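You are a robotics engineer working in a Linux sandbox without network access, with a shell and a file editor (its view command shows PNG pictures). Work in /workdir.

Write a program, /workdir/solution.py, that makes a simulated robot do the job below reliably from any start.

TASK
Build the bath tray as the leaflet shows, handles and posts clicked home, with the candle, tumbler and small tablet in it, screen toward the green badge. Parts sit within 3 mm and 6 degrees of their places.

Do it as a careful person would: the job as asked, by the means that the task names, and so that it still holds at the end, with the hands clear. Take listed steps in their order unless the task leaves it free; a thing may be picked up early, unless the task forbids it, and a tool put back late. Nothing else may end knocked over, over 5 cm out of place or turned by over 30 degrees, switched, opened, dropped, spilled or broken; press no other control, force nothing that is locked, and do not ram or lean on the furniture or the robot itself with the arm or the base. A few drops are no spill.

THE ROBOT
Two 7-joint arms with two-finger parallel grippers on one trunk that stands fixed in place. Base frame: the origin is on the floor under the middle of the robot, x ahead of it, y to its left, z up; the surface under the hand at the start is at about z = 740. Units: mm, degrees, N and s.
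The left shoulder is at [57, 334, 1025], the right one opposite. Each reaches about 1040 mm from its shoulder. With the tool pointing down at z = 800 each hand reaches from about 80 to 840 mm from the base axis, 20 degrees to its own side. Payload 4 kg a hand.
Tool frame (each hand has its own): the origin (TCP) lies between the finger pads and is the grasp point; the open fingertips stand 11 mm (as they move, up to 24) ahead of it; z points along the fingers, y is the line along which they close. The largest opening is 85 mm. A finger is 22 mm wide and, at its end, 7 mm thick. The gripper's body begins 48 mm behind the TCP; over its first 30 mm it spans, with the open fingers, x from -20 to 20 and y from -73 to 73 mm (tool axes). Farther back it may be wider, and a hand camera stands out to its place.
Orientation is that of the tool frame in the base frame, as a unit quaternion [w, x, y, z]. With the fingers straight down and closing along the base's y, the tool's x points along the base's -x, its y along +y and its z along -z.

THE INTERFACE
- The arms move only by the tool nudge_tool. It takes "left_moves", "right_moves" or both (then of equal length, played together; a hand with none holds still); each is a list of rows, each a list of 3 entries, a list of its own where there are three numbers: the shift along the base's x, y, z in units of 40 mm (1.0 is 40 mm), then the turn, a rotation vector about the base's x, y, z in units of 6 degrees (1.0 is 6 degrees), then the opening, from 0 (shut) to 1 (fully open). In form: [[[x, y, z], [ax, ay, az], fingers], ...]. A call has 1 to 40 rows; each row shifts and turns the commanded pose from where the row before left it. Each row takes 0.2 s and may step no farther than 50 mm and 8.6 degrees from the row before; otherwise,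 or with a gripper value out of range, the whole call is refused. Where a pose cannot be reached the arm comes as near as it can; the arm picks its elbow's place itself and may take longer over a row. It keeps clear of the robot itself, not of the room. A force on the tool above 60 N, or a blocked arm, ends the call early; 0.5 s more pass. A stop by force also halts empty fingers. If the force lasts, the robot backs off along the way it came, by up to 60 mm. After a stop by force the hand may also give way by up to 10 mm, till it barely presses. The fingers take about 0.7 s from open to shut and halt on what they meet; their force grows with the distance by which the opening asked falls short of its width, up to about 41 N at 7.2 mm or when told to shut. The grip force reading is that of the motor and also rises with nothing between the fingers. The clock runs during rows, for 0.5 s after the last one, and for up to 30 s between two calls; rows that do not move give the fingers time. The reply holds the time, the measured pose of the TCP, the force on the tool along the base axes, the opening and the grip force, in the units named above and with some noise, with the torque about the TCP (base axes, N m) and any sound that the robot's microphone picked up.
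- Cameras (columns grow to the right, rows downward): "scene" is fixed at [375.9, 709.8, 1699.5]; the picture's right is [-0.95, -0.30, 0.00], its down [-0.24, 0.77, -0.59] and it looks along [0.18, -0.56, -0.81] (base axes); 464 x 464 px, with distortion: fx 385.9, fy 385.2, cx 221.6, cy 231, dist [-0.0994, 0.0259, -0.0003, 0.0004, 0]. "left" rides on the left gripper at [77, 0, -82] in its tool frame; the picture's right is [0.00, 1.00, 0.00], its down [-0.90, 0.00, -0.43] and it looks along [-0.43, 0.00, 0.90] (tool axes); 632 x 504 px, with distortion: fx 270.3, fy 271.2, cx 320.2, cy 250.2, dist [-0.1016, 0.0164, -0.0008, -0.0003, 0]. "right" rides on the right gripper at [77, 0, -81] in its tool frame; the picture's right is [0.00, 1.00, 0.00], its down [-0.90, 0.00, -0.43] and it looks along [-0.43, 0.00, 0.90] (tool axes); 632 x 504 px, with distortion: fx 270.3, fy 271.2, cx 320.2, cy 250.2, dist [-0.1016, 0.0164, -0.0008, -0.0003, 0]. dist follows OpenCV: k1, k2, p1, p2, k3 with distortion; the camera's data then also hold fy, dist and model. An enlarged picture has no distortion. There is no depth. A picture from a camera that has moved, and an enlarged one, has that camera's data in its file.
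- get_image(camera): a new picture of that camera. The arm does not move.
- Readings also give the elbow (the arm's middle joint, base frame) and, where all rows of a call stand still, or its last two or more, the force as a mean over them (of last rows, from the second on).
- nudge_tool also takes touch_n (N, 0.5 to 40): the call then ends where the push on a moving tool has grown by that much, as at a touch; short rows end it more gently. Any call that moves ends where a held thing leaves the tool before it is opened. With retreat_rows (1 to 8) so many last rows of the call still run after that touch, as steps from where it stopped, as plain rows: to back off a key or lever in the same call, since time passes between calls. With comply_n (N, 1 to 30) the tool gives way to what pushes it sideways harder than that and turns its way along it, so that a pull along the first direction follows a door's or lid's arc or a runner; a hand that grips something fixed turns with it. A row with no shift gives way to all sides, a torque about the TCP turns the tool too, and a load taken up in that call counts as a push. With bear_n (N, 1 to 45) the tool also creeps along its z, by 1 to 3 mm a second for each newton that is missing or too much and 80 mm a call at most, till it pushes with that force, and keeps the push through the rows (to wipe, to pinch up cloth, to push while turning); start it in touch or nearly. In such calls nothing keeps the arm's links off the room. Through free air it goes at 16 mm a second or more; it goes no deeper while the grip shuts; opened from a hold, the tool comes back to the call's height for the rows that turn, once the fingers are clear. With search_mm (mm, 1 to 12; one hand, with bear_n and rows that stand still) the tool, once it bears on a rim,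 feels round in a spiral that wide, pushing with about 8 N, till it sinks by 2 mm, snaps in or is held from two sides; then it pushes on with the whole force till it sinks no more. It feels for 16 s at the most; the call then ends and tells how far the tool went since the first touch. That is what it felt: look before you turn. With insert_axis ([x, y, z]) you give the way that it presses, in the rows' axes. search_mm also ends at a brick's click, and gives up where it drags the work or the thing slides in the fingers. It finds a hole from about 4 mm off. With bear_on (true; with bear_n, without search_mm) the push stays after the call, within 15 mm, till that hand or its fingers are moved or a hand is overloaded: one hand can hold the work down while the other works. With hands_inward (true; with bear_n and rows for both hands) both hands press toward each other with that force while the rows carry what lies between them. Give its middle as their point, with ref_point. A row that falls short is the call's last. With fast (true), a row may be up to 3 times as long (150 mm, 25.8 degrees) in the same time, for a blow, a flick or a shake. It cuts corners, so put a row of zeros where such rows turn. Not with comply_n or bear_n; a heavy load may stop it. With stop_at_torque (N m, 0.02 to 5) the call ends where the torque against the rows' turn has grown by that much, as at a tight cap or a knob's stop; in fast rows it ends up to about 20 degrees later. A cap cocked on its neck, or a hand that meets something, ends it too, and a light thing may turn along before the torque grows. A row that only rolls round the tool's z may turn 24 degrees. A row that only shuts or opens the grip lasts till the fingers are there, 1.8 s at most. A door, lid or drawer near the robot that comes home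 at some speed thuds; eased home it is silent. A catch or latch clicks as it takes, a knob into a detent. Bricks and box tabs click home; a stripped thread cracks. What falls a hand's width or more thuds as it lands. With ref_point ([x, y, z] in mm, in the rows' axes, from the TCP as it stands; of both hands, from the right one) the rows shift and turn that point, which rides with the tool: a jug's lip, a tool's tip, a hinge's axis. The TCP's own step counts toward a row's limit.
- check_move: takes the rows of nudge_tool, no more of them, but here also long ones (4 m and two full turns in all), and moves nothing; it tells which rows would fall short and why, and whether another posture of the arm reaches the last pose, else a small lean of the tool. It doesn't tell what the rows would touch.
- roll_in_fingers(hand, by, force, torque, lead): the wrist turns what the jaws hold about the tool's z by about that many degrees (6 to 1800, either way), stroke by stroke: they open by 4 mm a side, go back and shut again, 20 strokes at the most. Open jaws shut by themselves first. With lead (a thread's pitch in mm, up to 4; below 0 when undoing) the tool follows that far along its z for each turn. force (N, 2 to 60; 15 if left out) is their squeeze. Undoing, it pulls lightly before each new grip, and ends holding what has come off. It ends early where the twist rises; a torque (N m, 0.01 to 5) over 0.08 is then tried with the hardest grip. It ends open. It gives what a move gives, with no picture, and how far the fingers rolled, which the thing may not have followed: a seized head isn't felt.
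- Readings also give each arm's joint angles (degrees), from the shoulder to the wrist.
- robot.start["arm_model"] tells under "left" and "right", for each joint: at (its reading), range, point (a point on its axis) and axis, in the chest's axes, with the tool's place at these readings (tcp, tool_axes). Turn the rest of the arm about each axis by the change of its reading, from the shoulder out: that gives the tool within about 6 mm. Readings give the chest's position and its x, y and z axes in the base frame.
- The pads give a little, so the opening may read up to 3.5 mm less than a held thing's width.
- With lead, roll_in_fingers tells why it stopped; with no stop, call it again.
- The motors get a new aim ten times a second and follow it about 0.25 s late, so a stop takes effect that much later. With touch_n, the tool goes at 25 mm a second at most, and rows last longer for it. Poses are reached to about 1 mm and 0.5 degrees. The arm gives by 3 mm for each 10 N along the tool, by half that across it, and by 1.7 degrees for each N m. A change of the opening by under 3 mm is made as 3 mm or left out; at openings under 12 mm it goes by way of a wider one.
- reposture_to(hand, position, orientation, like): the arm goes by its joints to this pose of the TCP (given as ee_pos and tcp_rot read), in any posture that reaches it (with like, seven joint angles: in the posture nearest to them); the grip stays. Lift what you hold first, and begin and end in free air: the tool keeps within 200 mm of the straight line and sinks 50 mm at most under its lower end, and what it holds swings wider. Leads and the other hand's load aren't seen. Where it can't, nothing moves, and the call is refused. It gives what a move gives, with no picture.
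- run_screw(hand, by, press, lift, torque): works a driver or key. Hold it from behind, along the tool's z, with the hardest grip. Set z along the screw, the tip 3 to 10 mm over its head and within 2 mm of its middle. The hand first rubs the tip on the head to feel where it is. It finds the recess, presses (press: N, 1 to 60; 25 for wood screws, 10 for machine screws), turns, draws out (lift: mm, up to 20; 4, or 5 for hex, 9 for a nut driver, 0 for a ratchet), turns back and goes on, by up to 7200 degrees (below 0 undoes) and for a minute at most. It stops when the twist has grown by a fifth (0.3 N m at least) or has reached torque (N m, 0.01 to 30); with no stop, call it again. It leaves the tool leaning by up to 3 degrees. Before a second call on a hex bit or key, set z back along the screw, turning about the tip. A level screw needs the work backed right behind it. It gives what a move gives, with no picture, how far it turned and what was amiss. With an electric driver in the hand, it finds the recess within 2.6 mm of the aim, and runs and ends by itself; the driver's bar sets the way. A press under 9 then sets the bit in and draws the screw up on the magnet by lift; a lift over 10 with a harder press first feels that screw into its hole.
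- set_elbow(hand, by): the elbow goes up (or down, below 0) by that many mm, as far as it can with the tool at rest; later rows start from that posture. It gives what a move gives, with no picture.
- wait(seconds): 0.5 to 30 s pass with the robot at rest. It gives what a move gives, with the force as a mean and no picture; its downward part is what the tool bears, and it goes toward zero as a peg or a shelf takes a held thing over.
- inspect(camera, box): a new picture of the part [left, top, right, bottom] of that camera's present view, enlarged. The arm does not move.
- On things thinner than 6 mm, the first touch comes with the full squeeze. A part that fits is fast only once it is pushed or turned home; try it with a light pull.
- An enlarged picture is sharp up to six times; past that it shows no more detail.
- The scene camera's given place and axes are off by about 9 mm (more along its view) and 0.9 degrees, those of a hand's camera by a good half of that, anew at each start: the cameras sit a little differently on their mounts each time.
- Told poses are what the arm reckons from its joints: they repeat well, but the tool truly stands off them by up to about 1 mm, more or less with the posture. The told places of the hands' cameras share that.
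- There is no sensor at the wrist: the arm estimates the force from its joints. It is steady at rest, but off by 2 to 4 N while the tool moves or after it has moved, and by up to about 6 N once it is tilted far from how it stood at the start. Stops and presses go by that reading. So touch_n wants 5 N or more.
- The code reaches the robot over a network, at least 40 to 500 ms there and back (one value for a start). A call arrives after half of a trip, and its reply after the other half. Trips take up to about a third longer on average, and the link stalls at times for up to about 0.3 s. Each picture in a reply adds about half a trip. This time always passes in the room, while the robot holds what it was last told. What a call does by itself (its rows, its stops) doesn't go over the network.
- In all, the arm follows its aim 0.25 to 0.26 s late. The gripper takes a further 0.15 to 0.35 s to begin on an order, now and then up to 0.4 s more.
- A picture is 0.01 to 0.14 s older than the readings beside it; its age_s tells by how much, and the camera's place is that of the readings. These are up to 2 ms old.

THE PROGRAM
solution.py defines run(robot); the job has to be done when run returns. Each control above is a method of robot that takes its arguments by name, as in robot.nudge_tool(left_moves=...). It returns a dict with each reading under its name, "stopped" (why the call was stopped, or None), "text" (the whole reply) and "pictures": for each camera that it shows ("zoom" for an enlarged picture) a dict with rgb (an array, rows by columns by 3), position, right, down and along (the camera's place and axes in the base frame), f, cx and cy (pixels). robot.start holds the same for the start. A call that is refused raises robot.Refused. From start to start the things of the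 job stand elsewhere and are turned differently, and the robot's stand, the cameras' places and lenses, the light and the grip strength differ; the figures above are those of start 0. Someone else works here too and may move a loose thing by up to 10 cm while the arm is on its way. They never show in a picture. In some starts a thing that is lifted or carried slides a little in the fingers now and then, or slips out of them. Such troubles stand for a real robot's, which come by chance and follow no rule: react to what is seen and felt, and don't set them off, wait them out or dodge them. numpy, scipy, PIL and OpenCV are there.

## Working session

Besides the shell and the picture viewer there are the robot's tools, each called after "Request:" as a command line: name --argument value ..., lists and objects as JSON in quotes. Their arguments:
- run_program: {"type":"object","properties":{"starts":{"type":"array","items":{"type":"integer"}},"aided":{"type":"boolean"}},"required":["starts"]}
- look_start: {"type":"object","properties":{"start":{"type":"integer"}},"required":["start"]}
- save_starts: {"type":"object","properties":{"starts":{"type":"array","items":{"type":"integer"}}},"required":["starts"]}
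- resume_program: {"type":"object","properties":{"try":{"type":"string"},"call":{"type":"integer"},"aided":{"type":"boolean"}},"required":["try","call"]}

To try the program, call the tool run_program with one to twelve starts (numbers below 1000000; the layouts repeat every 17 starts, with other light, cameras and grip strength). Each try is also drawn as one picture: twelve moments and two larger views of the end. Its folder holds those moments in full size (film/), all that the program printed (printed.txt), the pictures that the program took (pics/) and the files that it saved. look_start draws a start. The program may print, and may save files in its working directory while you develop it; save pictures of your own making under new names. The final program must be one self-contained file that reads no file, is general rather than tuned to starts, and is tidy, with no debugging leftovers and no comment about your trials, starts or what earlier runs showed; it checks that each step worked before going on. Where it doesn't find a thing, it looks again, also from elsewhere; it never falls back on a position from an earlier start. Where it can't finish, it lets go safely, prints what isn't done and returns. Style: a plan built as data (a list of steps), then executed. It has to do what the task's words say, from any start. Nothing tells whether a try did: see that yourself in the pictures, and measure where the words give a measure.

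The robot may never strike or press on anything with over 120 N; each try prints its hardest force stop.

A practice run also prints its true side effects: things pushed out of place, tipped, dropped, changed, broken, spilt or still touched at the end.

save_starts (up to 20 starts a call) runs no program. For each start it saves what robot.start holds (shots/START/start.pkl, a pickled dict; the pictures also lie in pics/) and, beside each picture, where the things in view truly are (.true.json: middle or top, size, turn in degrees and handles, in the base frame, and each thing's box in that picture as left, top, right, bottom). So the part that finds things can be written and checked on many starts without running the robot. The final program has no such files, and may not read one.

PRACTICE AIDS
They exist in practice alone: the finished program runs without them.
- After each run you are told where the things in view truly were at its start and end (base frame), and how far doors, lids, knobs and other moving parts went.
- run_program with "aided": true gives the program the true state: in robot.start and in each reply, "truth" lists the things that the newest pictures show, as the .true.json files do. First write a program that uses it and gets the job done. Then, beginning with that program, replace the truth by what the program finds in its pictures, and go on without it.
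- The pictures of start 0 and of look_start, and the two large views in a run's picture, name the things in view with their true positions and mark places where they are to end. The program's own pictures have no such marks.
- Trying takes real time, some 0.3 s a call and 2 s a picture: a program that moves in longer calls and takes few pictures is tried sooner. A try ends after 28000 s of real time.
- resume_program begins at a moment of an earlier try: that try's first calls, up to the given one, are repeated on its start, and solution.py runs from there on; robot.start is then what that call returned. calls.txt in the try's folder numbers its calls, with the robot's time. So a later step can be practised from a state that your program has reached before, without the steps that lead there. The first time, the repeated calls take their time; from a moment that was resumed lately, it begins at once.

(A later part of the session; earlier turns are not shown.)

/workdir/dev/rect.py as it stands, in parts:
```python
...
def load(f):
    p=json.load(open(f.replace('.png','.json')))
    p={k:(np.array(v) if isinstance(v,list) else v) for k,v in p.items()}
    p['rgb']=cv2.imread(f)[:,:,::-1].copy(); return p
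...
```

Request:
run_program --starts '[349,350,351,352,353,361]'

```text
start 349: the program ran to its end; ended at 953 s after 563 calls; force stops 0; side effects: none; picture: runs/036_start349/film.png
truly, at the start (base frame, mm): bath tray frame middle [559.0, -50.0, 759.0], turned -90.0 degrees; peg slat middle [464.0, 356.0, 751.0], turned -176.0 degrees; plain slat middle [476.0, -451.0, 747.0], turned -3.0 degrees; socket slat middle [728.0, 335.0, 755.0], turned -18.0 degrees; plain slat middle [384.0, 332.0, 747.0], turned 4.0 degrees; socket slat middle [591.0, -484.0, 755.0], turned 0.0 degrees; plain slat middle [591.0, 411.0, 747.0], turned 35.0 degrees; peg slat middle [398.0, -547.0, 751.0], turned -179.0 degrees; back bar middle [698.0, -499.0, 747.0], turned -62.0 degrees; grooved ledge middle [810.0, -294.0, 750.0], turned -94.0 degrees; votive dish middle [402.0, 12.0, 753.0], turned 105.0 degrees; tumbler holder middle [388.0, -100.0, 754.0], turned -138.0 degrees; votive candle middle [699.0, 86.0, 763.0], turned -130.0 degrees; tumbler middle [764.0, 181.0, 784.0], turned 48.0 degrees; small tablet middle [699.0, -227.0, 814.0], turned -86.0 degrees; tray handle middle [401.0, 133.0, 751.0], turned 178.0 degrees
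truly, at the end (base frame, mm): bath tray frame middle [559.0, -50.0, 759.0], turned -90.0 degrees; peg slat middle [559.0, 148.0, 779.0], turned -90.0 degrees; plain slat middle [559.0, -182.0, 775.0], turned 90.0 degrees; socket slat middle [559.0, 16.0, 783.0], turned -90.0 degrees; plain slat middle [560.0, -50.0, 775.0], turned 90.0 degrees; socket slat middle [560.0, -115.0, 783.0], turned -90.0 degrees; plain slat middle [559.0, 82.0, 775.0], turned 90.0 degrees; peg slat middle [560.0, -248.0, 779.0], turned -90.0 degrees; back bar middle [585.0, -50.0, 874.0], turned 90.0 degrees; grooved ledge middle [535.0, -50.0, 792.0], turned -90.0 degrees; votive dish middle [559.0, 147.0, 794.0], turned 135.0 degrees; tumbler holder middle [560.0, -247.0, 795.0], turned -154.0 degrees; votive candle middle [560.0, 147.0, 818.0], turned -129.0 degrees; tumbler middle [560.0, -248.0, 839.0], turned 18.0 degrees; small tablet middle [560.0, -49.0, 857.0], turned -90.0 degrees; tray handle middle [560.0, -312.0, 785.0], turned 90.0 degrees
The bath tray is built.

start 350: the program ran to its end; ended at 847 s after 576 calls; force stops 0; side effects: none; picture: runs/036_start350/film.png
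truly, at the start (base frame, mm): bath tray frame middle [555.0, -29.0, 759.0], turned -90.0 degrees; peg slat middle [447.0, 397.0, 751.0], turned 2.0 degrees; plain slat middle [469.0, -455.0, 747.0], turned 0.0 degrees; socket slat middle [557.0, 410.0, 755.0], turned -174.0 degrees; plain slat middle [370.0, 363.0, 747.0], turned -1.0 degrees; socket slat middle [539.0, -426.0, 755.0], turned -2.0 degrees; plain slat middle [650.0, 457.0, 747.0], turned -8.0 degrees; peg slat middle [354.0, -461.0, 751.0], turned -1.0 degrees; back bar middle [719.0, -471.0, 747.0], turned 33.0 degrees; grooved ledge middle [707.0, -376.0, 750.0], turned -1.0 degrees; votive dish middle [364.0, 29.0, 753.0], turned 117.0 degrees; tumbler holder middle [376.0, -77.0, 754.0], turned -147.0 degrees; votive candle middle [694.0, 288.0, 763.0], turned -18.0 degrees; tumbler middle [806.0, 124.0, 784.0], turned -176.0 degrees; small tablet middle [725.0, -225.0, 814.0], turned -98.0 degrees; tray handle middle [375.0, 208.0, 751.0], turned -50.0 degrees
truly, at the end (base frame, mm): bath tray frame middle [555.0, -29.0, 759.0], turned -90.0 degrees; peg slat middle [555.0, 169.0, 779.0], turned -90.0 degrees; plain slat middle [555.0, -160.0, 775.0], turned 90.0 degrees; socket slat middle [555.0, 37.0, 783.0], turned -90.0 degrees; plain slat middle [555.0, -29.0, 775.0], turned -90.0 degrees; socket slat middle [555.0, -95.0, 783.0], turned -90.0 degrees; plain slat middle [555.0, 103.0, 775.0], turned -90.0 degrees; peg slat middle [555.0, -226.0, 779.0], turned 90.0 degrees; back bar middle [581.0, -29.0, 874.0], turned 90.0 degrees; grooved ledge middle [530.0, -29.0, 792.0], turned 90.0 degrees; votive dish middle [555.0, 169.0, 794.0], turned 147.0 degrees; tumbler holder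 middle [555.0, -226.0, 795.0], turned -176.0 degrees; votive candle middle [555.0, 169.0, 818.0], turned -34.0 degrees; tumbler middle [554.0, -225.0, 839.0], turned 154.0 degrees; small tablet middle [556.0, -28.0, 857.0], turned -90.0 degrees; tray handle middle [555.0, -291.0, 785.0], turned 90.0 degrees
Setback with the plain slat (right): things are no longer where they were.
The bath tray is built.

start 351: the program ran to its end; ended at 816 s after 563 calls; force stops 0; side effects: none; picture: runs/036_start351/film.png
truly, at the start (base frame, mm): bath tray frame middle [495.0, 0.0, 759.0], turned -90.0 degrees; peg slat middle [406.0, 394.0, 751.0], turned 1.0 degrees; plain slat middle [419.0, -450.0, 747.0], turned -179.0 degrees; socket slat middle [488.0, 421.0, 755.0], turned -2.0 degrees; plain slat middle [337.0, 476.0, 747.0], turned -174.0 degrees; socket slat middle [529.0, -504.0, 755.0], turned -178.0 degrees; plain slat middle [586.0, 392.0, 747.0], turned 162.0 degrees; peg slat middle [320.0, -479.0, 751.0], turned 169.0 degrees; back bar middle [808.0, -208.0, 747.0], turned -8.0 degrees; grooved ledge middle [701.0, -515.0, 750.0], turned -70.0 degrees; votive dish middle [351.0, 61.0, 753.0], turned -149.0 degrees; tumbler holder middle [352.0, -22.0, 754.0], turned -96.0 degrees; votive candle middle [675.0, 255.0, 763.0], turned -151.0 degrees; tumbler middle [724.0, 54.0, 784.0], turned -68.0 degrees; small tablet middle [641.0, -157.0, 814.0], turned -86.0 degrees; tray handle middle [313.0, 270.0, 751.0], turned 177.0 degrees
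truly, at the end (base frame, mm): bath tray frame middle [495.0, 0.0, 759.0], turned -90.0 degrees; peg slat middle [495.0, 198.0, 779.0], turned -90.0 degrees; plain slat middle [495.0, -132.0, 775.0], turned -90.0 degrees; socket slat middle [495.0, 66.0, 783.0], turned -90.0 degrees; plain slat middle [495.0, 132.0, 775.0], turned 90.0 degrees; socket slat middle [495.0, -66.0, 783.0], turned -90.0 degrees; plain slat middle [495.0, 0.0, 775.0], turned 90.0 degrees; peg slat middle [495.0, -198.0, 779.0], turned -90.0 degrees; back bar middle [521.0, 0.0, 874.0], turned 90.0 degrees; grooved ledge middle [470.0, 0.0, 792.0], turned 90.0 degrees; votive dish middle [495.0, 197.0, 794.0], turned -165.0 degrees; tumbler holder middle [495.0, -198.0, 795.0], turned -96.0 degrees; votive candle middle [495.0, 198.0, 818.0], turned -168.0 degrees; tumbler middle [495.0, -197.0, 839.0], turned -97.0 degrees; small tablet middle [495.0, 1.0, 857.0], turned -90.0 degrees; tray handle middle [495.0, -262.0, 785.0], turned 90.0 degrees
The bath tray is built.

start 352: the program ran to its end; ended at 825 s after 557 calls; force stops 0; side effects: none; picture: runs/036_start352/film.png
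truly, at the start (base frame, mm): bath tray frame middle [543.0, 130.0, 759.0], turned -90.0 degrees; peg slat middle [461.0, 604.0, 751.0], turned 10.0 degrees; plain slat middle [481.0, -258.0, 747.0], turned 1.0 degrees; socket slat middle [588.0, 552.0, 755.0], turned -4.0 degrees; plain slat middle [362.0, 636.0, 747.0], turned 1.0 degrees; socket slat middle [556.0, -263.0, 755.0], turned 0.0 degrees; plain slat middle [717.0, 630.0, 747.0], turned 51.0 degrees; peg slat middle [397.0, -236.0, 751.0], turned -2.0 degrees; back bar middle [825.0, -213.0, 747.0], turned 153.0 degrees; grooved ledge middle [642.0, -296.0, 750.0], turned -87.0 degrees; votive dish middle [370.0, 197.0, 753.0], turned 54.0 degrees; tumbler holder middle [365.0, 84.0, 754.0], turned 46.0 degrees; votive candle middle [677.0, 286.0, 763.0], turned 111.0 degrees; tumbler middle [717.0, 415.0, 784.0], turned 115.0 degrees; small tablet middle [701.0, -31.0, 814.0], turned -93.0 degrees; tray handle middle [362.0, 359.0, 757.0], turned -16.0 degrees
truly, at the end (base frame, mm): bath tray frame middle [543.0, 131.0, 759.0], turned -90.0 degrees; peg slat middle [542.0, 328.0, 779.0], turned -90.0 degrees; plain slat middle [544.0, -1.0, 775.0], turned -90.0 degrees; socket slat middle [543.0, 197.0, 783.0], turned -90.0 degrees; plain slat middle [543.0, 262.0, 775.0], turned -90.0 degrees; socket slat middle [544.0, 65.0, 783.0], turned -90.0 degrees; plain slat middle [544.0, 131.0, 775.0], turned 90.0 degrees; peg slat middle [545.0, -67.0, 779.0], turned -90.0 degrees; back bar middle [569.0, 131.0, 874.0], turned -90.0 degrees; grooved ledge middle [519.0, 130.0, 792.0], turned -90.0 degrees; votive dish middle [543.0, 328.0, 794.0], turned 85.0 degrees; tumbler holder middle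 [545.0, -67.0, 795.0], turned 16.0 degrees; votive candle middle [542.0, 329.0, 818.0], turned 117.0 degrees; tumbler middle [546.0, -67.0, 839.0], turned 57.0 degrees; small tablet middle [544.0, 130.0, 857.0], turned -90.0 degrees; tray handle middle [541.0, 393.0, 785.0], turned -90.0 degrees
Setback with the candle (left): things are no longer where they were.
The bath tray is built.

start 353: the program ran to its end; ended at 969 s after 556 calls; force stops 0; side effects: none; picture: runs/036_start353/film.png
truly, at the start (base frame, mm): bath tray frame middle [562.0, -14.0, 759.0], turned -89.0 degrees; peg slat middle [628.0, 425.0, 751.0], turned -1.0 degrees; plain slat middle [477.0, -418.0, 747.0], turned -3.0 degrees; socket slat middle [529.0, 491.0, 755.0], turned -16.0 degrees; plain slat middle [375.0, 413.0, 747.0], turned -3.0 degrees; socket slat middle [551.0, -429.0, 755.0], turned -5.0 degrees; plain slat middle [733.0, 412.0, 747.0], turned -161.0 degrees; peg slat middle [376.0, -407.0, 751.0], turned 13.0 degrees; back bar middle [803.0, -358.0, 747.0], turned -99.0 degrees; grooved ledge middle [643.0, -421.0, 750.0], turned -81.0 degrees; votive dish middle [416.0, 83.0, 753.0], turned -12.0 degrees; tumbler holder middle [407.0, -38.0, 754.0], turned 78.0 degrees; votive candle middle [788.0, 109.0, 763.0], turned -12.0 degrees; tumbler middle [748.0, 252.0, 784.0], turned -177.0 degrees; small tablet middle [712.0, -159.0, 814.0], turned -102.0 degrees; tray handle middle [372.0, 186.0, 751.0], turned 162.0 degrees
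truly, at the end (base frame, mm): bath tray frame middle [562.0, -14.0, 759.0], turned -89.0 degrees; peg slat middle [559.0, 184.0, 779.0], turned -89.0 degrees; plain slat middle [565.0, -146.0, 775.0], turned 91.0 degrees; socket slat middle [561.0, 52.0, 783.0], turned -89.0 degrees; plain slat middle [560.0, 118.0, 775.0], turned -89.0 degrees; socket slat middle [563.0, -80.0, 783.0], turned -89.0 degrees; plain slat middle [562.0, -14.0, 775.0], turned -89.0 degrees; peg slat middle [566.0, -211.0, 779.0], turned 91.0 degrees; back bar middle [588.0, -13.0, 874.0], turned -89.0 degrees; grooved ledge middle [537.0, -15.0, 792.0], turned 91.0 degrees; votive dish middle [558.0, 184.0, 794.0], turned 4.0 degrees; tumbler holder middle [566.0, -211.0, 795.0], turned 50.0 degrees; votive candle middle [558.0, 184.0, 818.0], turned -85.0 degrees; tumbler middle [566.0, -211.0, 839.0], turned 138.0 degrees; small tablet middle [563.0, -14.0, 857.0], turned -89.0 degrees; tray handle middle [567.0, -276.0, 785.0], turned 91.0 degrees
The bath tray is built.

start 361: the program ran to its end; ended at 862 s after 560 calls; force stops 0; side effects: none; picture: runs/036_start361/film.png
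truly, at the start (base frame, mm): bath tray frame middle [500.0, 14.0, 759.0], turned -93.0 degrees; peg slat middle [424.0, 418.0, 751.0], turned 6.0 degrees; plain slat middle [411.0, -416.0, 747.0], turned -6.0 degrees; socket slat middle [531.0, 434.0, 755.0], turned 4.0 degrees; plain slat middle [342.0, 451.0, 747.0], turned -7.0 degrees; socket slat middle [511.0, -405.0, 755.0], turned -13.0 degrees; plain slat middle [645.0, 465.0, 747.0], turned 6.0 degrees; peg slat middle [325.0, -367.0, 751.0], turned 175.0 degrees; back bar middle [718.0, -495.0, 747.0], turned -70.0 degrees; grooved ledge middle [817.0, -318.0, 750.0], turned -83.0 degrees; votive dish middle [351.0, 83.0, 753.0], turned 123.0 degrees; tumbler holder middle [319.0, -55.0, 754.0], turned 155.0 degrees; votive candle middle [700.0, 329.0, 763.0], turned -153.0 degrees; tumbler middle [685.0, 194.0, 784.0], turned -131.0 degrees; small tablet middle [698.0, -181.0, 814.0], turned -95.0 degrees; tray handle middle [339.0, 193.0, 751.0], turned -4.0 degrees
truly, at the end (base frame, mm): bath tray frame middle [500.0, 13.0, 759.0], turned -93.0 degrees; peg slat middle [510.0, 211.0, 779.0], turned -93.0 degrees; plain slat middle [494.0, -118.0, 775.0], turned 87.0 degrees; socket slat middle [504.0, 79.0, 783.0], turned -93.0 degrees; plain slat middle [501.0, 13.0, 775.0], turned -93.0 degrees; socket slat middle [497.0, -52.0, 783.0], turned -93.0 degrees; plain slat middle [507.0, 145.0, 775.0], turned -93.0 degrees; peg slat middle [491.0, -184.0, 779.0], turned -93.0 degrees; back bar middle [526.0, 12.0, 874.0], turned 87.0 degrees; grooved ledge middle [476.0, 14.0, 792.0], turned 87.0 degrees; votive dish middle [510.0, 211.0, 794.0], turned 151.0 degrees; tumbler holder middle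 [492.0, -184.0, 795.0], turned 167.0 degrees; votive candle middle [510.0, 211.0, 818.0], turned -171.0 degrees; tumbler middle [491.0, -184.0, 839.0], turned -164.0 degrees; small tablet middle [501.0, 13.0, 857.0], turned -93.0 degrees; tray handle middle [488.0, -248.0, 785.0], turned 87.0 degrees
The bath tray is built.
```

```bash
cd /workdir && ls runs/036_start361 runs/036_start361/film
```

```text
runs/036_start361:
calls.txt
film
film.png
pics
printed.txt
solution.py

runs/036_start361/film:
00_0s.png
01_30s.png
02_61s.png
03_136s.png
04_173s.png
05_218s.png
06_269s.png
07_341s.png
08_423s.png
09_583s.png
10_722s.png
11_862s.png
```

View /workdir/runs/036_start361/film.png

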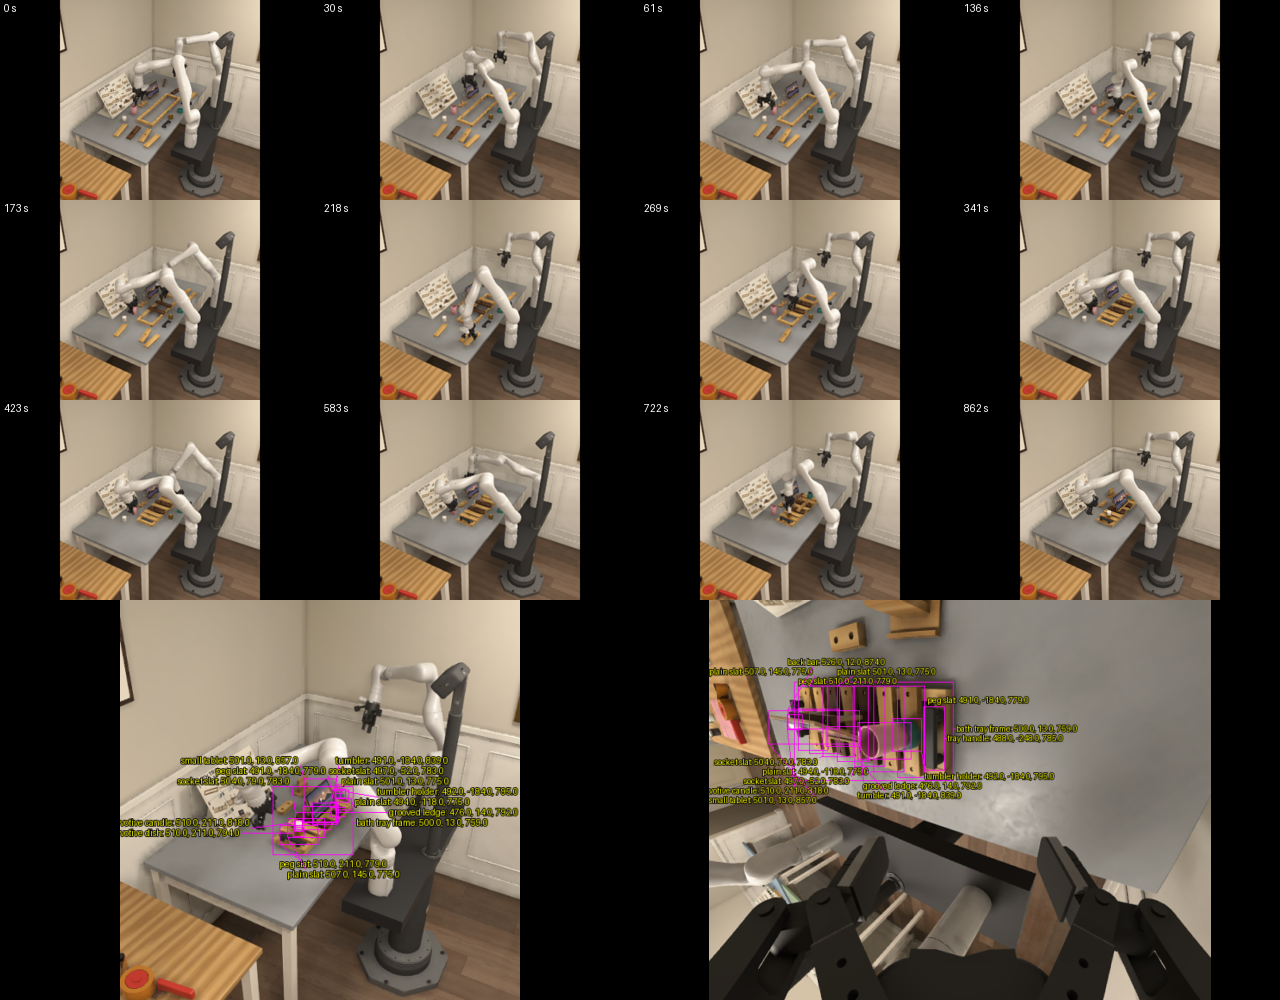

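Request:
run_program --starts '[354,355,356,357,358,359]'

```text
start 354: the program ran to its end; ended at 881 s after 569 calls; force stops 0; side effects: none; picture: runs/037_start354/film.png
truly, at the start (base frame, mm): bath tray frame middle [508.0, 41.0, 759.0], turned -90.0 degrees; peg slat middle [434.0, 503.0, 751.0], turned -13.0 degrees; plain slat middle [399.0, -370.0, 747.0], turned -19.0 degrees; socket slat middle [546.0, 481.0, 755.0], turned 2.0 degrees; plain slat middle [335.0, 458.0, 747.0], turned -6.0 degrees; socket slat middle [498.0, -378.0, 755.0], turned -5.0 degrees; plain slat middle [665.0, 491.0, 747.0], turned 174.0 degrees; peg slat middle [304.0, -176.0, 751.0], turned -176.0 degrees; back bar middle [786.0, -332.0, 747.0], turned 130.0 degrees; grooved ledge middle [579.0, -395.0, 750.0], turned -87.0 degrees; votive dish middle [340.0, 125.0, 753.0], turned 157.0 degrees; tumbler holder middle [335.0, 6.0, 754.0], turned -102.0 degrees; votive candle middle [655.0, 254.0, 763.0], turned -52.0 degrees; tumbler middle [748.0, 249.0, 784.0], turned 88.0 degrees; small tablet middle [664.0, -122.0, 814.0], turned -105.0 degrees; tray handle middle [349.0, 263.0, 751.0], turned -49.0 degrees
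truly, at the end (base frame, mm): bath tray frame middle [509.0, 40.0, 759.0], turned -90.0 degrees; peg slat middle [508.0, 237.0, 779.0], turned -90.0 degrees; plain slat middle [509.0, -92.0, 775.0], turned -90.0 degrees; socket slat middle [508.0, 106.0, 783.0], turned -90.0 degrees; plain slat middle [508.0, 39.0, 775.0], turned -90.0 degrees; socket slat middle [509.0, -26.0, 783.0], turned -90.0 degrees; plain slat middle [508.0, 171.0, 775.0], turned 90.0 degrees; peg slat middle [510.0, -158.0, 779.0], turned -90.0 degrees; back bar middle [535.0, 40.0, 874.0], turned -89.0 degrees; grooved ledge middle [484.0, 40.0, 792.0], turned 90.0 degrees; votive dish middle [508.0, 237.0, 794.0], turned 172.0 degrees; tumbler holder middle [510.0, -157.0, 795.0], turned -102.0 degrees; votive candle middle [509.0, 237.0, 818.0], turned -67.0 degrees; tumbler middle [510.0, -158.0, 839.0], turned 43.0 degrees; small tablet middle [509.0, 41.0, 857.0], turned -89.0 degrees; tray handle middle [510.0, -222.0, 785.0], turned 90.0 degrees
The bath tray is built.

start 355: the program ran to its end; ended at 883 s after 573 calls; force stops 0; side effects: none; picture: runs/037_start355/film.png
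truly, at the start (base frame, mm): bath tray frame middle [554.0, 88.0, 759.0], turned -89.0 degrees; peg slat middle [474.0, 506.0, 751.0], turned 2.0 degrees; plain slat middle [479.0, -332.0, 747.0], turned 2.0 degrees; socket slat middle [566.0, 616.0, 755.0], turned -168.0 degrees; plain slat middle [395.0, 590.0, 747.0], turned 9.0 degrees; socket slat middle [545.0, -331.0, 755.0], turned 2.0 degrees; plain slat middle [674.0, 513.0, 747.0], turned 8.0 degrees; peg slat middle [376.0, -285.0, 751.0], turned -9.0 degrees; back bar middle [750.0, -307.0, 747.0], turned 159.0 degrees; grooved ledge middle [602.0, -296.0, 750.0], turned -92.0 degrees; votive dish middle [380.0, 189.0, 753.0], turned -169.0 degrees; tumbler holder middle [366.0, 48.0, 754.0], turned 4.0 degrees; votive candle middle [535.0, 462.0, 763.0], turned -174.0 degrees; tumbler middle [729.0, 252.0, 784.0], turned -81.0 degrees; small tablet middle [729.0, -59.0, 814.0], turned -98.0 degrees; tray handle middle [384.0, 295.0, 751.0], turned 154.0 degrees
truly, at the end (base frame, mm): bath tray frame middle [554.0, 88.0, 759.0], turned -89.0 degrees; peg slat middle [549.0, 286.0, 779.0], turned -88.0 degrees; plain slat middle [558.0, -43.0, 775.0], turned 91.0 degrees; socket slat middle [553.0, 154.0, 783.0], turned -88.0 degrees; plain slat middle [551.0, 220.0, 775.0], turned -89.0 degrees; socket slat middle [556.0, 22.0, 783.0], turned -89.0 degrees; plain slat middle [554.0, 88.0, 775.0], turned -88.0 degrees; peg slat middle [559.0, -109.0, 779.0], turned -89.0 degrees; back bar middle [580.0, 89.0, 874.0], turned -89.0 degrees; grooved ledge middle [529.0, 88.0, 792.0], turned -88.0 degrees; votive dish middle [549.0, 286.0, 794.0], turned -137.0 degrees; tumbler holder middle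 [559.0, -109.0, 795.0], turned -10.0 degrees; votive candle middle [550.0, 286.0, 818.0], turned 172.0 degrees; tumbler middle [558.0, -109.0, 839.0], turned -124.0 degrees; small tablet middle [555.0, 89.0, 857.0], turned -89.0 degrees; tray handle middle [561.0, -174.0, 785.0], turned 91.0 degrees
Setback with the handle (right): it slipped out of the fingers.
The bath tray is built.

start 356: the program ran to its end; ended at 943 s after 553 calls; force stops 0; side effects: none; picture: runs/037_start356/film.png
truly, at the start (base frame, mm): bath tray frame middle [501.0, 62.0, 759.0], turned -87.0 degrees; peg slat middle [402.0, 461.0, 751.0], turned 11.0 degrees; plain slat middle [432.0, -367.0, 747.0], turned 0.0 degrees; socket slat middle [493.0, 480.0, 755.0], turned -9.0 degrees; plain slat middle [311.0, 466.0, 747.0], turned -3.0 degrees; socket slat middle [510.0, -365.0, 755.0], turned 9.0 degrees; plain slat middle [629.0, 531.0, 747.0], turned -44.0 degrees; peg slat middle [365.0, -357.0, 751.0], turned 3.0 degrees; back bar middle [746.0, -364.0, 747.0], turned 87.0 degrees; grooved ledge middle [592.0, -338.0, 750.0], turned 89.0 degrees; votive dish middle [350.0, 279.0, 753.0], turned 61.0 degrees; tumbler holder middle [343.0, 35.0, 754.0], turned -113.0 degrees; votive candle middle [644.0, 207.0, 763.0], turned 115.0 degrees; tumbler middle [671.0, 313.0, 784.0], turned 119.0 degrees; small tablet middle [714.0, -133.0, 814.0], turned -73.0 degrees; tray handle middle [336.0, 163.0, 751.0], turned -10.0 degrees
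truly, at the end (base frame, mm): bath tray frame middle [501.0, 62.0, 759.0], turned -87.0 degrees; peg slat middle [490.0, 259.0, 779.0], turned -87.0 degrees; plain slat middle [508.0, -70.0, 775.0], turned 93.0 degrees; socket slat middle [498.0, 128.0, 783.0], turned -87.0 degrees; plain slat middle [501.0, 61.0, 775.0], turned -87.0 degrees; socket slat middle [505.0, -4.0, 783.0], turned -87.0 degrees; plain slat middle [494.0, 193.0, 775.0], turned -87.0 degrees; peg slat middle [512.0, -136.0, 779.0], turned 93.0 degrees; back bar middle [527.0, 63.0, 874.0], turned 93.0 degrees; grooved ledge middle [477.0, 61.0, 792.0], turned 93.0 degrees; votive dish middle [491.0, 259.0, 794.0], turned 4.0 degrees; tumbler holder middle [512.0, -136.0, 795.0], turned -154.0 degrees; votive candle middle [491.0, 259.0, 818.0], turned 119.0 degrees; tumbler middle [512.0, -136.0, 839.0], turned 77.0 degrees; small tablet middle [502.0, 62.0, 857.0], turned -87.0 degrees; tray handle middle [515.0, -200.0, 785.0], turned 93.0 degrees
The bath tray is built.

start 357: the program ran to its end; ended at 1017 s after 572 calls; force stops 0; side effects: none; picture: runs/037_start357/film.png
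truly, at the start (base frame, mm): bath tray frame middle [535.0, 12.0, 759.0], turned -91.0 degrees; peg slat middle [482.0, 459.0, 751.0], turned 179.0 degrees; plain slat middle [482.0, -386.0, 747.0], turned -1.0 degrees; socket slat middle [569.0, 496.0, 755.0], turned -163.0 degrees; plain slat middle [374.0, 366.0, 747.0], turned -166.0 degrees; socket slat middle [545.0, -399.0, 755.0], turned 0.0 degrees; plain slat middle [754.0, 316.0, 747.0], turned 40.0 degrees; peg slat middle [389.0, -444.0, 751.0], turned -17.0 degrees; back bar middle [702.0, -391.0, 747.0], turned 110.0 degrees; grooved ledge middle [602.0, -407.0, 750.0], turned -86.0 degrees; votive dish middle [382.0, 61.0, 753.0], turned -21.0 degrees; tumbler holder middle [380.0, -57.0, 754.0], turned -132.0 degrees; votive candle middle [694.0, 487.0, 763.0], turned -7.0 degrees; tumbler middle [781.0, 167.0, 784.0], turned 50.0 degrees; small tablet middle [728.0, -178.0, 814.0], turned -76.0 degrees; tray handle middle [361.0, 189.0, 751.0], turned -137.0 degrees
truly, at the end (base frame, mm): bath tray frame middle [535.0, 12.0, 759.0], turned -91.0 degrees; peg slat middle [538.0, 209.0, 779.0], turned 89.0 degrees; plain slat middle [534.0, -120.0, 775.0], turned 89.0 degrees; socket slat middle [537.0, 77.0, 783.0], turned -91.0 degrees; plain slat middle [537.0, 143.0, 775.0], turned -91.0 degrees; socket slat middle [535.0, -54.0, 783.0], turned -91.0 degrees; plain slat middle [535.0, 11.0, 775.0], turned 89.0 degrees; peg slat middle [534.0, -186.0, 779.0], turned 89.0 degrees; back bar middle [561.0, 11.0, 874.0], turned -91.0 degrees; grooved ledge middle [511.0, 12.0, 792.0], turned 89.0 degrees; votive dish middle [538.0, 209.0, 794.0], turned 9.0 degrees; tumbler holder middle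 [534.0, -186.0, 795.0], turned -162.0 degrees; votive candle middle [538.0, 209.0, 818.0], turned -38.0 degrees; tumbler middle [533.0, -186.0, 839.0], turned 20.0 degrees; small tablet middle [536.0, 12.0, 857.0], turned -91.0 degrees; tray handle middle [532.0, -250.0, 785.0], turned 89.0 degrees
Setback with the handle (right): things are no longer where they were.
The bath tray is built.

start 358: the program ran to its end; ended at 999 s after 592 calls; force stops 0; side effects: none; picture: runs/037_start358/film.png
truly, at the start (base frame, mm): bath tray frame middle [530.0, -60.0, 759.0], turned -91.0 degrees; peg slat middle [507.0, 322.0, 751.0], turned 111.0 degrees; plain slat middle [469.0, -474.0, 747.0], turned -2.0 degrees; socket slat middle [673.0, 466.0, 755.0], turned 105.0 degrees; plain slat middle [363.0, 313.0, 747.0], turned -179.0 degrees; socket slat middle [584.0, -451.0, 755.0], turned -12.0 degrees; plain slat middle [718.0, 327.0, 747.0], turned 100.0 degrees; peg slat middle [367.0, -447.0, 751.0], turned 3.0 degrees; back bar middle [835.0, -335.0, 747.0], turned 83.0 degrees; grooved ledge middle [734.0, -544.0, 750.0], turned 91.0 degrees; votive dish middle [374.0, -12.0, 753.0], turned -93.0 degrees; tumbler holder middle [367.0, -106.0, 754.0], turned 119.0 degrees; votive candle middle [710.0, 244.0, 763.0], turned -50.0 degrees; tumbler middle [784.0, 82.0, 784.0], turned -8.0 degrees; small tablet middle [685.0, -227.0, 814.0], turned -106.0 degrees; tray handle middle [382.0, 113.0, 751.0], turned 148.0 degrees
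truly, at the end (base frame, mm): bath tray frame middle [530.0, -60.0, 759.0], turned -91.0 degrees; peg slat middle [533.0, 137.0, 779.0], turned 89.0 degrees; plain slat middle [529.0, -192.0, 775.0], turned 89.0 degrees; socket slat middle [531.0, 5.0, 783.0], turned -91.0 degrees; plain slat middle [530.0, -61.0, 775.0], turned -91.0 degrees; socket slat middle [530.0, -127.0, 783.0], turned -91.0 degrees; plain slat middle [532.0, 71.0, 775.0], turned 89.0 degrees; peg slat middle [528.0, -258.0, 779.0], turned 89.0 degrees; back bar middle [556.0, -61.0, 874.0], turned 89.0 degrees; grooved ledge middle [505.0, -60.0, 792.0], turned -91.0 degrees; votive dish middle [533.0, 137.0, 794.0], turned -64.0 degrees; tumbler holder middle [529.0, -258.0, 795.0], turned 103.0 degrees; votive candle middle [533.0, 137.0, 818.0], turned -49.0 degrees; tumbler middle [528.0, -258.0, 839.0], turned -40.0 degrees; small tablet middle [531.0, -59.0, 857.0], turned -91.0 degrees; tray handle middle [527.0, -322.0, 785.0], turned 89.0 degrees
Setback with the handle (right): it slipped out of the fingers.
The bath tray is built.

start 359: the program ran to its end; ended at 889 s after 595 calls; force stops 0; side effects: none; picture: runs/037_start359/film.png
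truly, at the start (base frame, mm): bath tray frame middle [564.0, 27.0, 759.0], turned -90.0 degrees; peg slat middle [466.0, 486.0, 751.0], turned -5.0 degrees; plain slat middle [466.0, -369.0, 747.0], turned 2.0 degrees; socket slat middle [561.0, 476.0, 755.0], turned 1.0 degrees; plain slat middle [387.0, 408.0, 747.0], turned -8.0 degrees; socket slat middle [543.0, -356.0, 755.0], turned 1.0 degrees; plain slat middle [630.0, 453.0, 747.0], turned -4.0 degrees; peg slat middle [371.0, -351.0, 751.0], turned 9.0 degrees; back bar middle [865.0, -307.0, 747.0], turned -165.0 degrees; grooved ledge middle [633.0, -361.0, 750.0], turned -89.0 degrees; votive dish middle [407.0, 95.0, 753.0], turned 66.0 degrees; tumbler holder middle [410.0, -38.0, 754.0], turned 173.0 degrees; votive candle middle [759.0, 186.0, 763.0], turned 101.0 degrees; tumbler middle [790.0, 419.0, 784.0], turned 179.0 degrees; small tablet middle [743.0, -110.0, 814.0], turned -99.0 degrees; tray handle middle [396.0, 238.0, 751.0], turned -146.0 degrees
truly, at the end (base frame, mm): bath tray frame middle [565.0, 28.0, 759.0], turned -90.0 degrees; peg slat middle [565.0, 225.0, 779.0], turned -90.0 degrees; plain slat middle [565.0, -104.0, 775.0], turned 90.0 degrees; socket slat middle [565.0, 94.0, 783.0], turned -90.0 degrees; plain slat middle [565.0, 28.0, 775.0], turned -90.0 degrees; socket slat middle [565.0, -38.0, 783.0], turned -90.0 degrees; plain slat middle [565.0, 159.0, 775.0], turned -90.0 degrees; peg slat middle [565.0, -170.0, 779.0], turned 90.0 degrees; back bar middle [591.0, 28.0, 874.0], turned -90.0 degrees; grooved ledge middle [541.0, 28.0, 792.0], turned 90.0 degrees; votive dish middle [565.0, 225.0, 794.0], turned 81.0 degrees; tumbler holder middle [565.0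, -169.0, 795.0], turned 143.0 degrees; votive candle middle [566.0, 225.0, 818.0], turned 101.0 degrees; tumbler middle [564.0, -169.0, 839.0], turned 134.0 degrees; small tablet middle [566.0, 29.0, 857.0], turned -90.0 degrees; tray handle middle [565.0, -234.0, 785.0], turned 90.0 degrees
Setback with the socket slat (left): things are no longer where they were.
The bath tray is built.
```

```bash
cd /workdir && cmp solution.py dev/final2.py && cmp solution.py runs/037_start359/solution.py && echo same; tail -3 runs/037_start359/calls.txt | cut -c1-250; for d in runs/036_* runs/037_*; do echo $d snaps $(grep -ciE "snap|click" $d/calls.txt) thuds $(grep -ci thud $d/calls.txt); done; ls runs/037_start359/pics/*.png | tail -9; grep -nE "open\(|pickle|imwrite|truth|np\.(save|load)" solution.py; head -22 solution.py; cat src/g_plan.py | tail -20
```

```text
same
593 882.7 s nudge_tool
594 882.8 s get_image
595 889.4 s nudge_tool
runs/036_start349 snaps 0 thuds 0
runs/036_start350 snaps 0 thuds 0
runs/036_start351 snaps 0 thuds 0
runs/036_start352 snaps 0 thuds 0
runs/036_start353 snaps 0 thuds 0
runs/036_start361 snaps 0 thuds 0
runs/037_start354 snaps 0 thuds 0
runs/037_start355 snaps 0 thuds 0
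runs/037_start356 snaps 0 thuds 0
runs/037_start357 snaps 0 thuds 0
runs/037_start358 snaps 0 thuds 0
runs/037_start359 snaps 0 thuds 0
runs/037_start359/pics/612_zoom.png
runs/037_start359/pics/619_right.png
runs/037_start359/pics/621_right.png
runs/037_start359/pics/627_left.png
runs/037_start359/pics/629_left.png
runs/037_start359/pics/631_left.png
runs/037_start359/pics/634_right.png
runs/037_start359/pics/636_right.png
runs/037_start359/pics/638_right.png
"""Builds the bath tray of the leaflet with two arms and their hand cameras.

Lengths are in mm, angles in degrees, poses are 4 x 4 matrices.
"""
from contextlib import suppress
from dataclasses import dataclass, replace
from functools import cached_property, lru_cache
from itertools import islice, product

import cv2
import numpy as np
from scipy.optimize import linprog
from scipy.spatial.transform import Rotation

# ---------------------------------------------------------------- geometry

TABLE = 740.0
X, Y, Z = np.eye(3)


def pose(position=(0, 0, 0), rotation=None):
    t = np.eye(4)
        y = self.place[1, 3]
        return f"{self.shape.name} ({'middle' if y == 0 else 'left' if y > 0 else 'right'})"


CUP_FLOOR = DECK + 13
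PLAN = (
    [Step(SOCKET_SLAT, planar(0, k * PITCH, RAIL_TOP), 11) for k in (1, -1)]
    + [Step(PLAIN_SLAT, planar(0, k * PITCH, RAIL_TOP), 11) for k in (-2, 0, 2)]
    + [Step(PEG_SLAT, planar(0, k * PITCH, RAIL_TOP), 11) for k in (3, -3)]
    + [Step(HANDLE, planar(0, y, RAIL_TOP), 11, clicks=True) for y in (-262, 262)]
    + [Step(POST, planar(25, k * PITCH, DECK + 1), 15, clicks=True) for k in (1, -1)]
    + [Step(LEDGE, planar(-25, 0, DECK, 90), 9),
       Step(BAR, planar(25, 0, DECK + 85, 90), 10),
       Step(HOLDER, planar(0, -3 * PITCH, DECK), 9),
       Step(DISH, planar(0, 3 * PITCH, DECK), 9),
       Step(CANDLE, planar(0, 3 * PITCH, CUP_FLOOR), 13),
       Step(TUMBLER, planar(0, -3 * PITCH, CUP_FLOOR), 14),
       Step(TABLET, planar(-26, 0, DECK + 13, -90), 7, lean=24, play=1.8)])
```

```bash
cd /workdir && python - <<'EOF'
import glob,cv2,json,numpy as np
fr={349:(559,-50),350:(555,-29),351:(495,0),352:(543,131),353:(562,-14),361:(500,13),354:(509,40),355:(554,88),356:(501,62),357:(535,12),358:(530,-60),359:(565,28)}
ims=[]
for d in sorted(glob.glob('runs/03[67]_*')):
    s=int(d[-3:]); x,y=fr[s]; fs=sorted(glob.glob(d+'/pics/*.png'))[-6:]
    cams=[json.load(open(f[:-3]+'json')) for f in fs]
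    left=[k for k in range(6) if cams[k]['position'][1]>y]
    pair=[]
    for k in (min(left,key=lambda k:cams[k]['position'][0]+cams[k]['position'][1]*0.3), max(range(6),key=lambda k:cams[k]['position'][0])):
        im=cv2.resize(cv2.imread(fs[k])[:400],(316,200),interpolation=cv2.INTER_AREA); pair.append(im)
    im=np.hstack(pair); cv2.putText(im,str(s),(4,18),0,0.6,(0,0,255),2); ims.append(im)
cv2.imwrite('dev/end12.png',np.vstack([np.hstack(ims[i:i+3]) for i in range(0,12,3)]))
EOF
ls -la dev/end12.png
```

```text
-rw-r--r-- 1 agent agent 2319519 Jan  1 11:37 dev/end12.png
```

View /workdir/dev/end12.png

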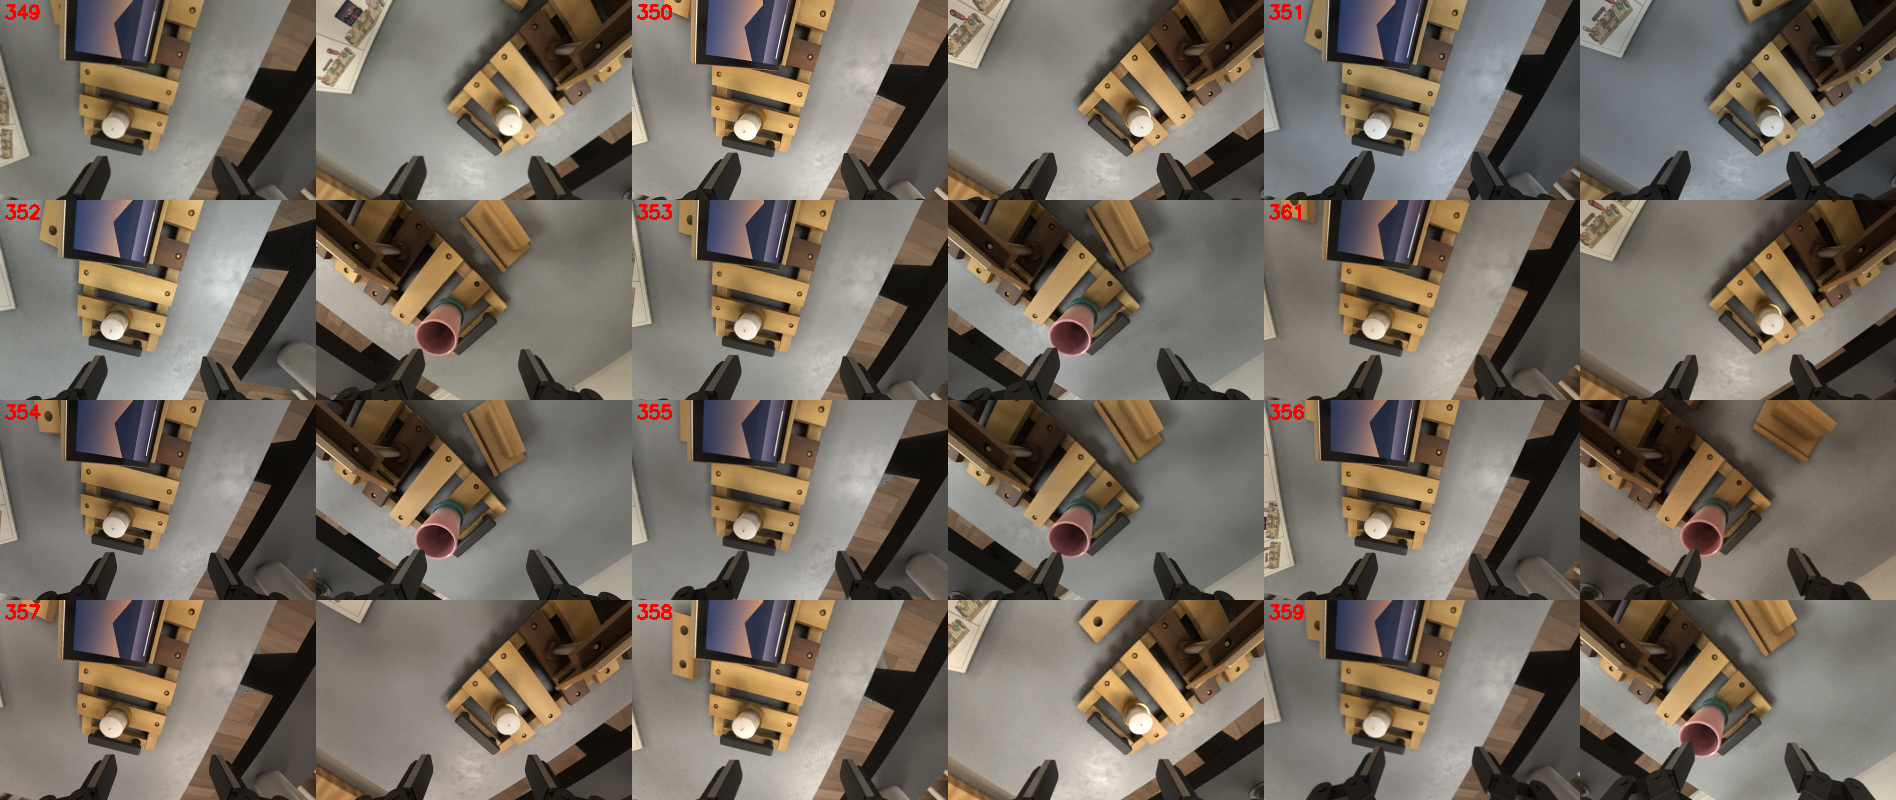

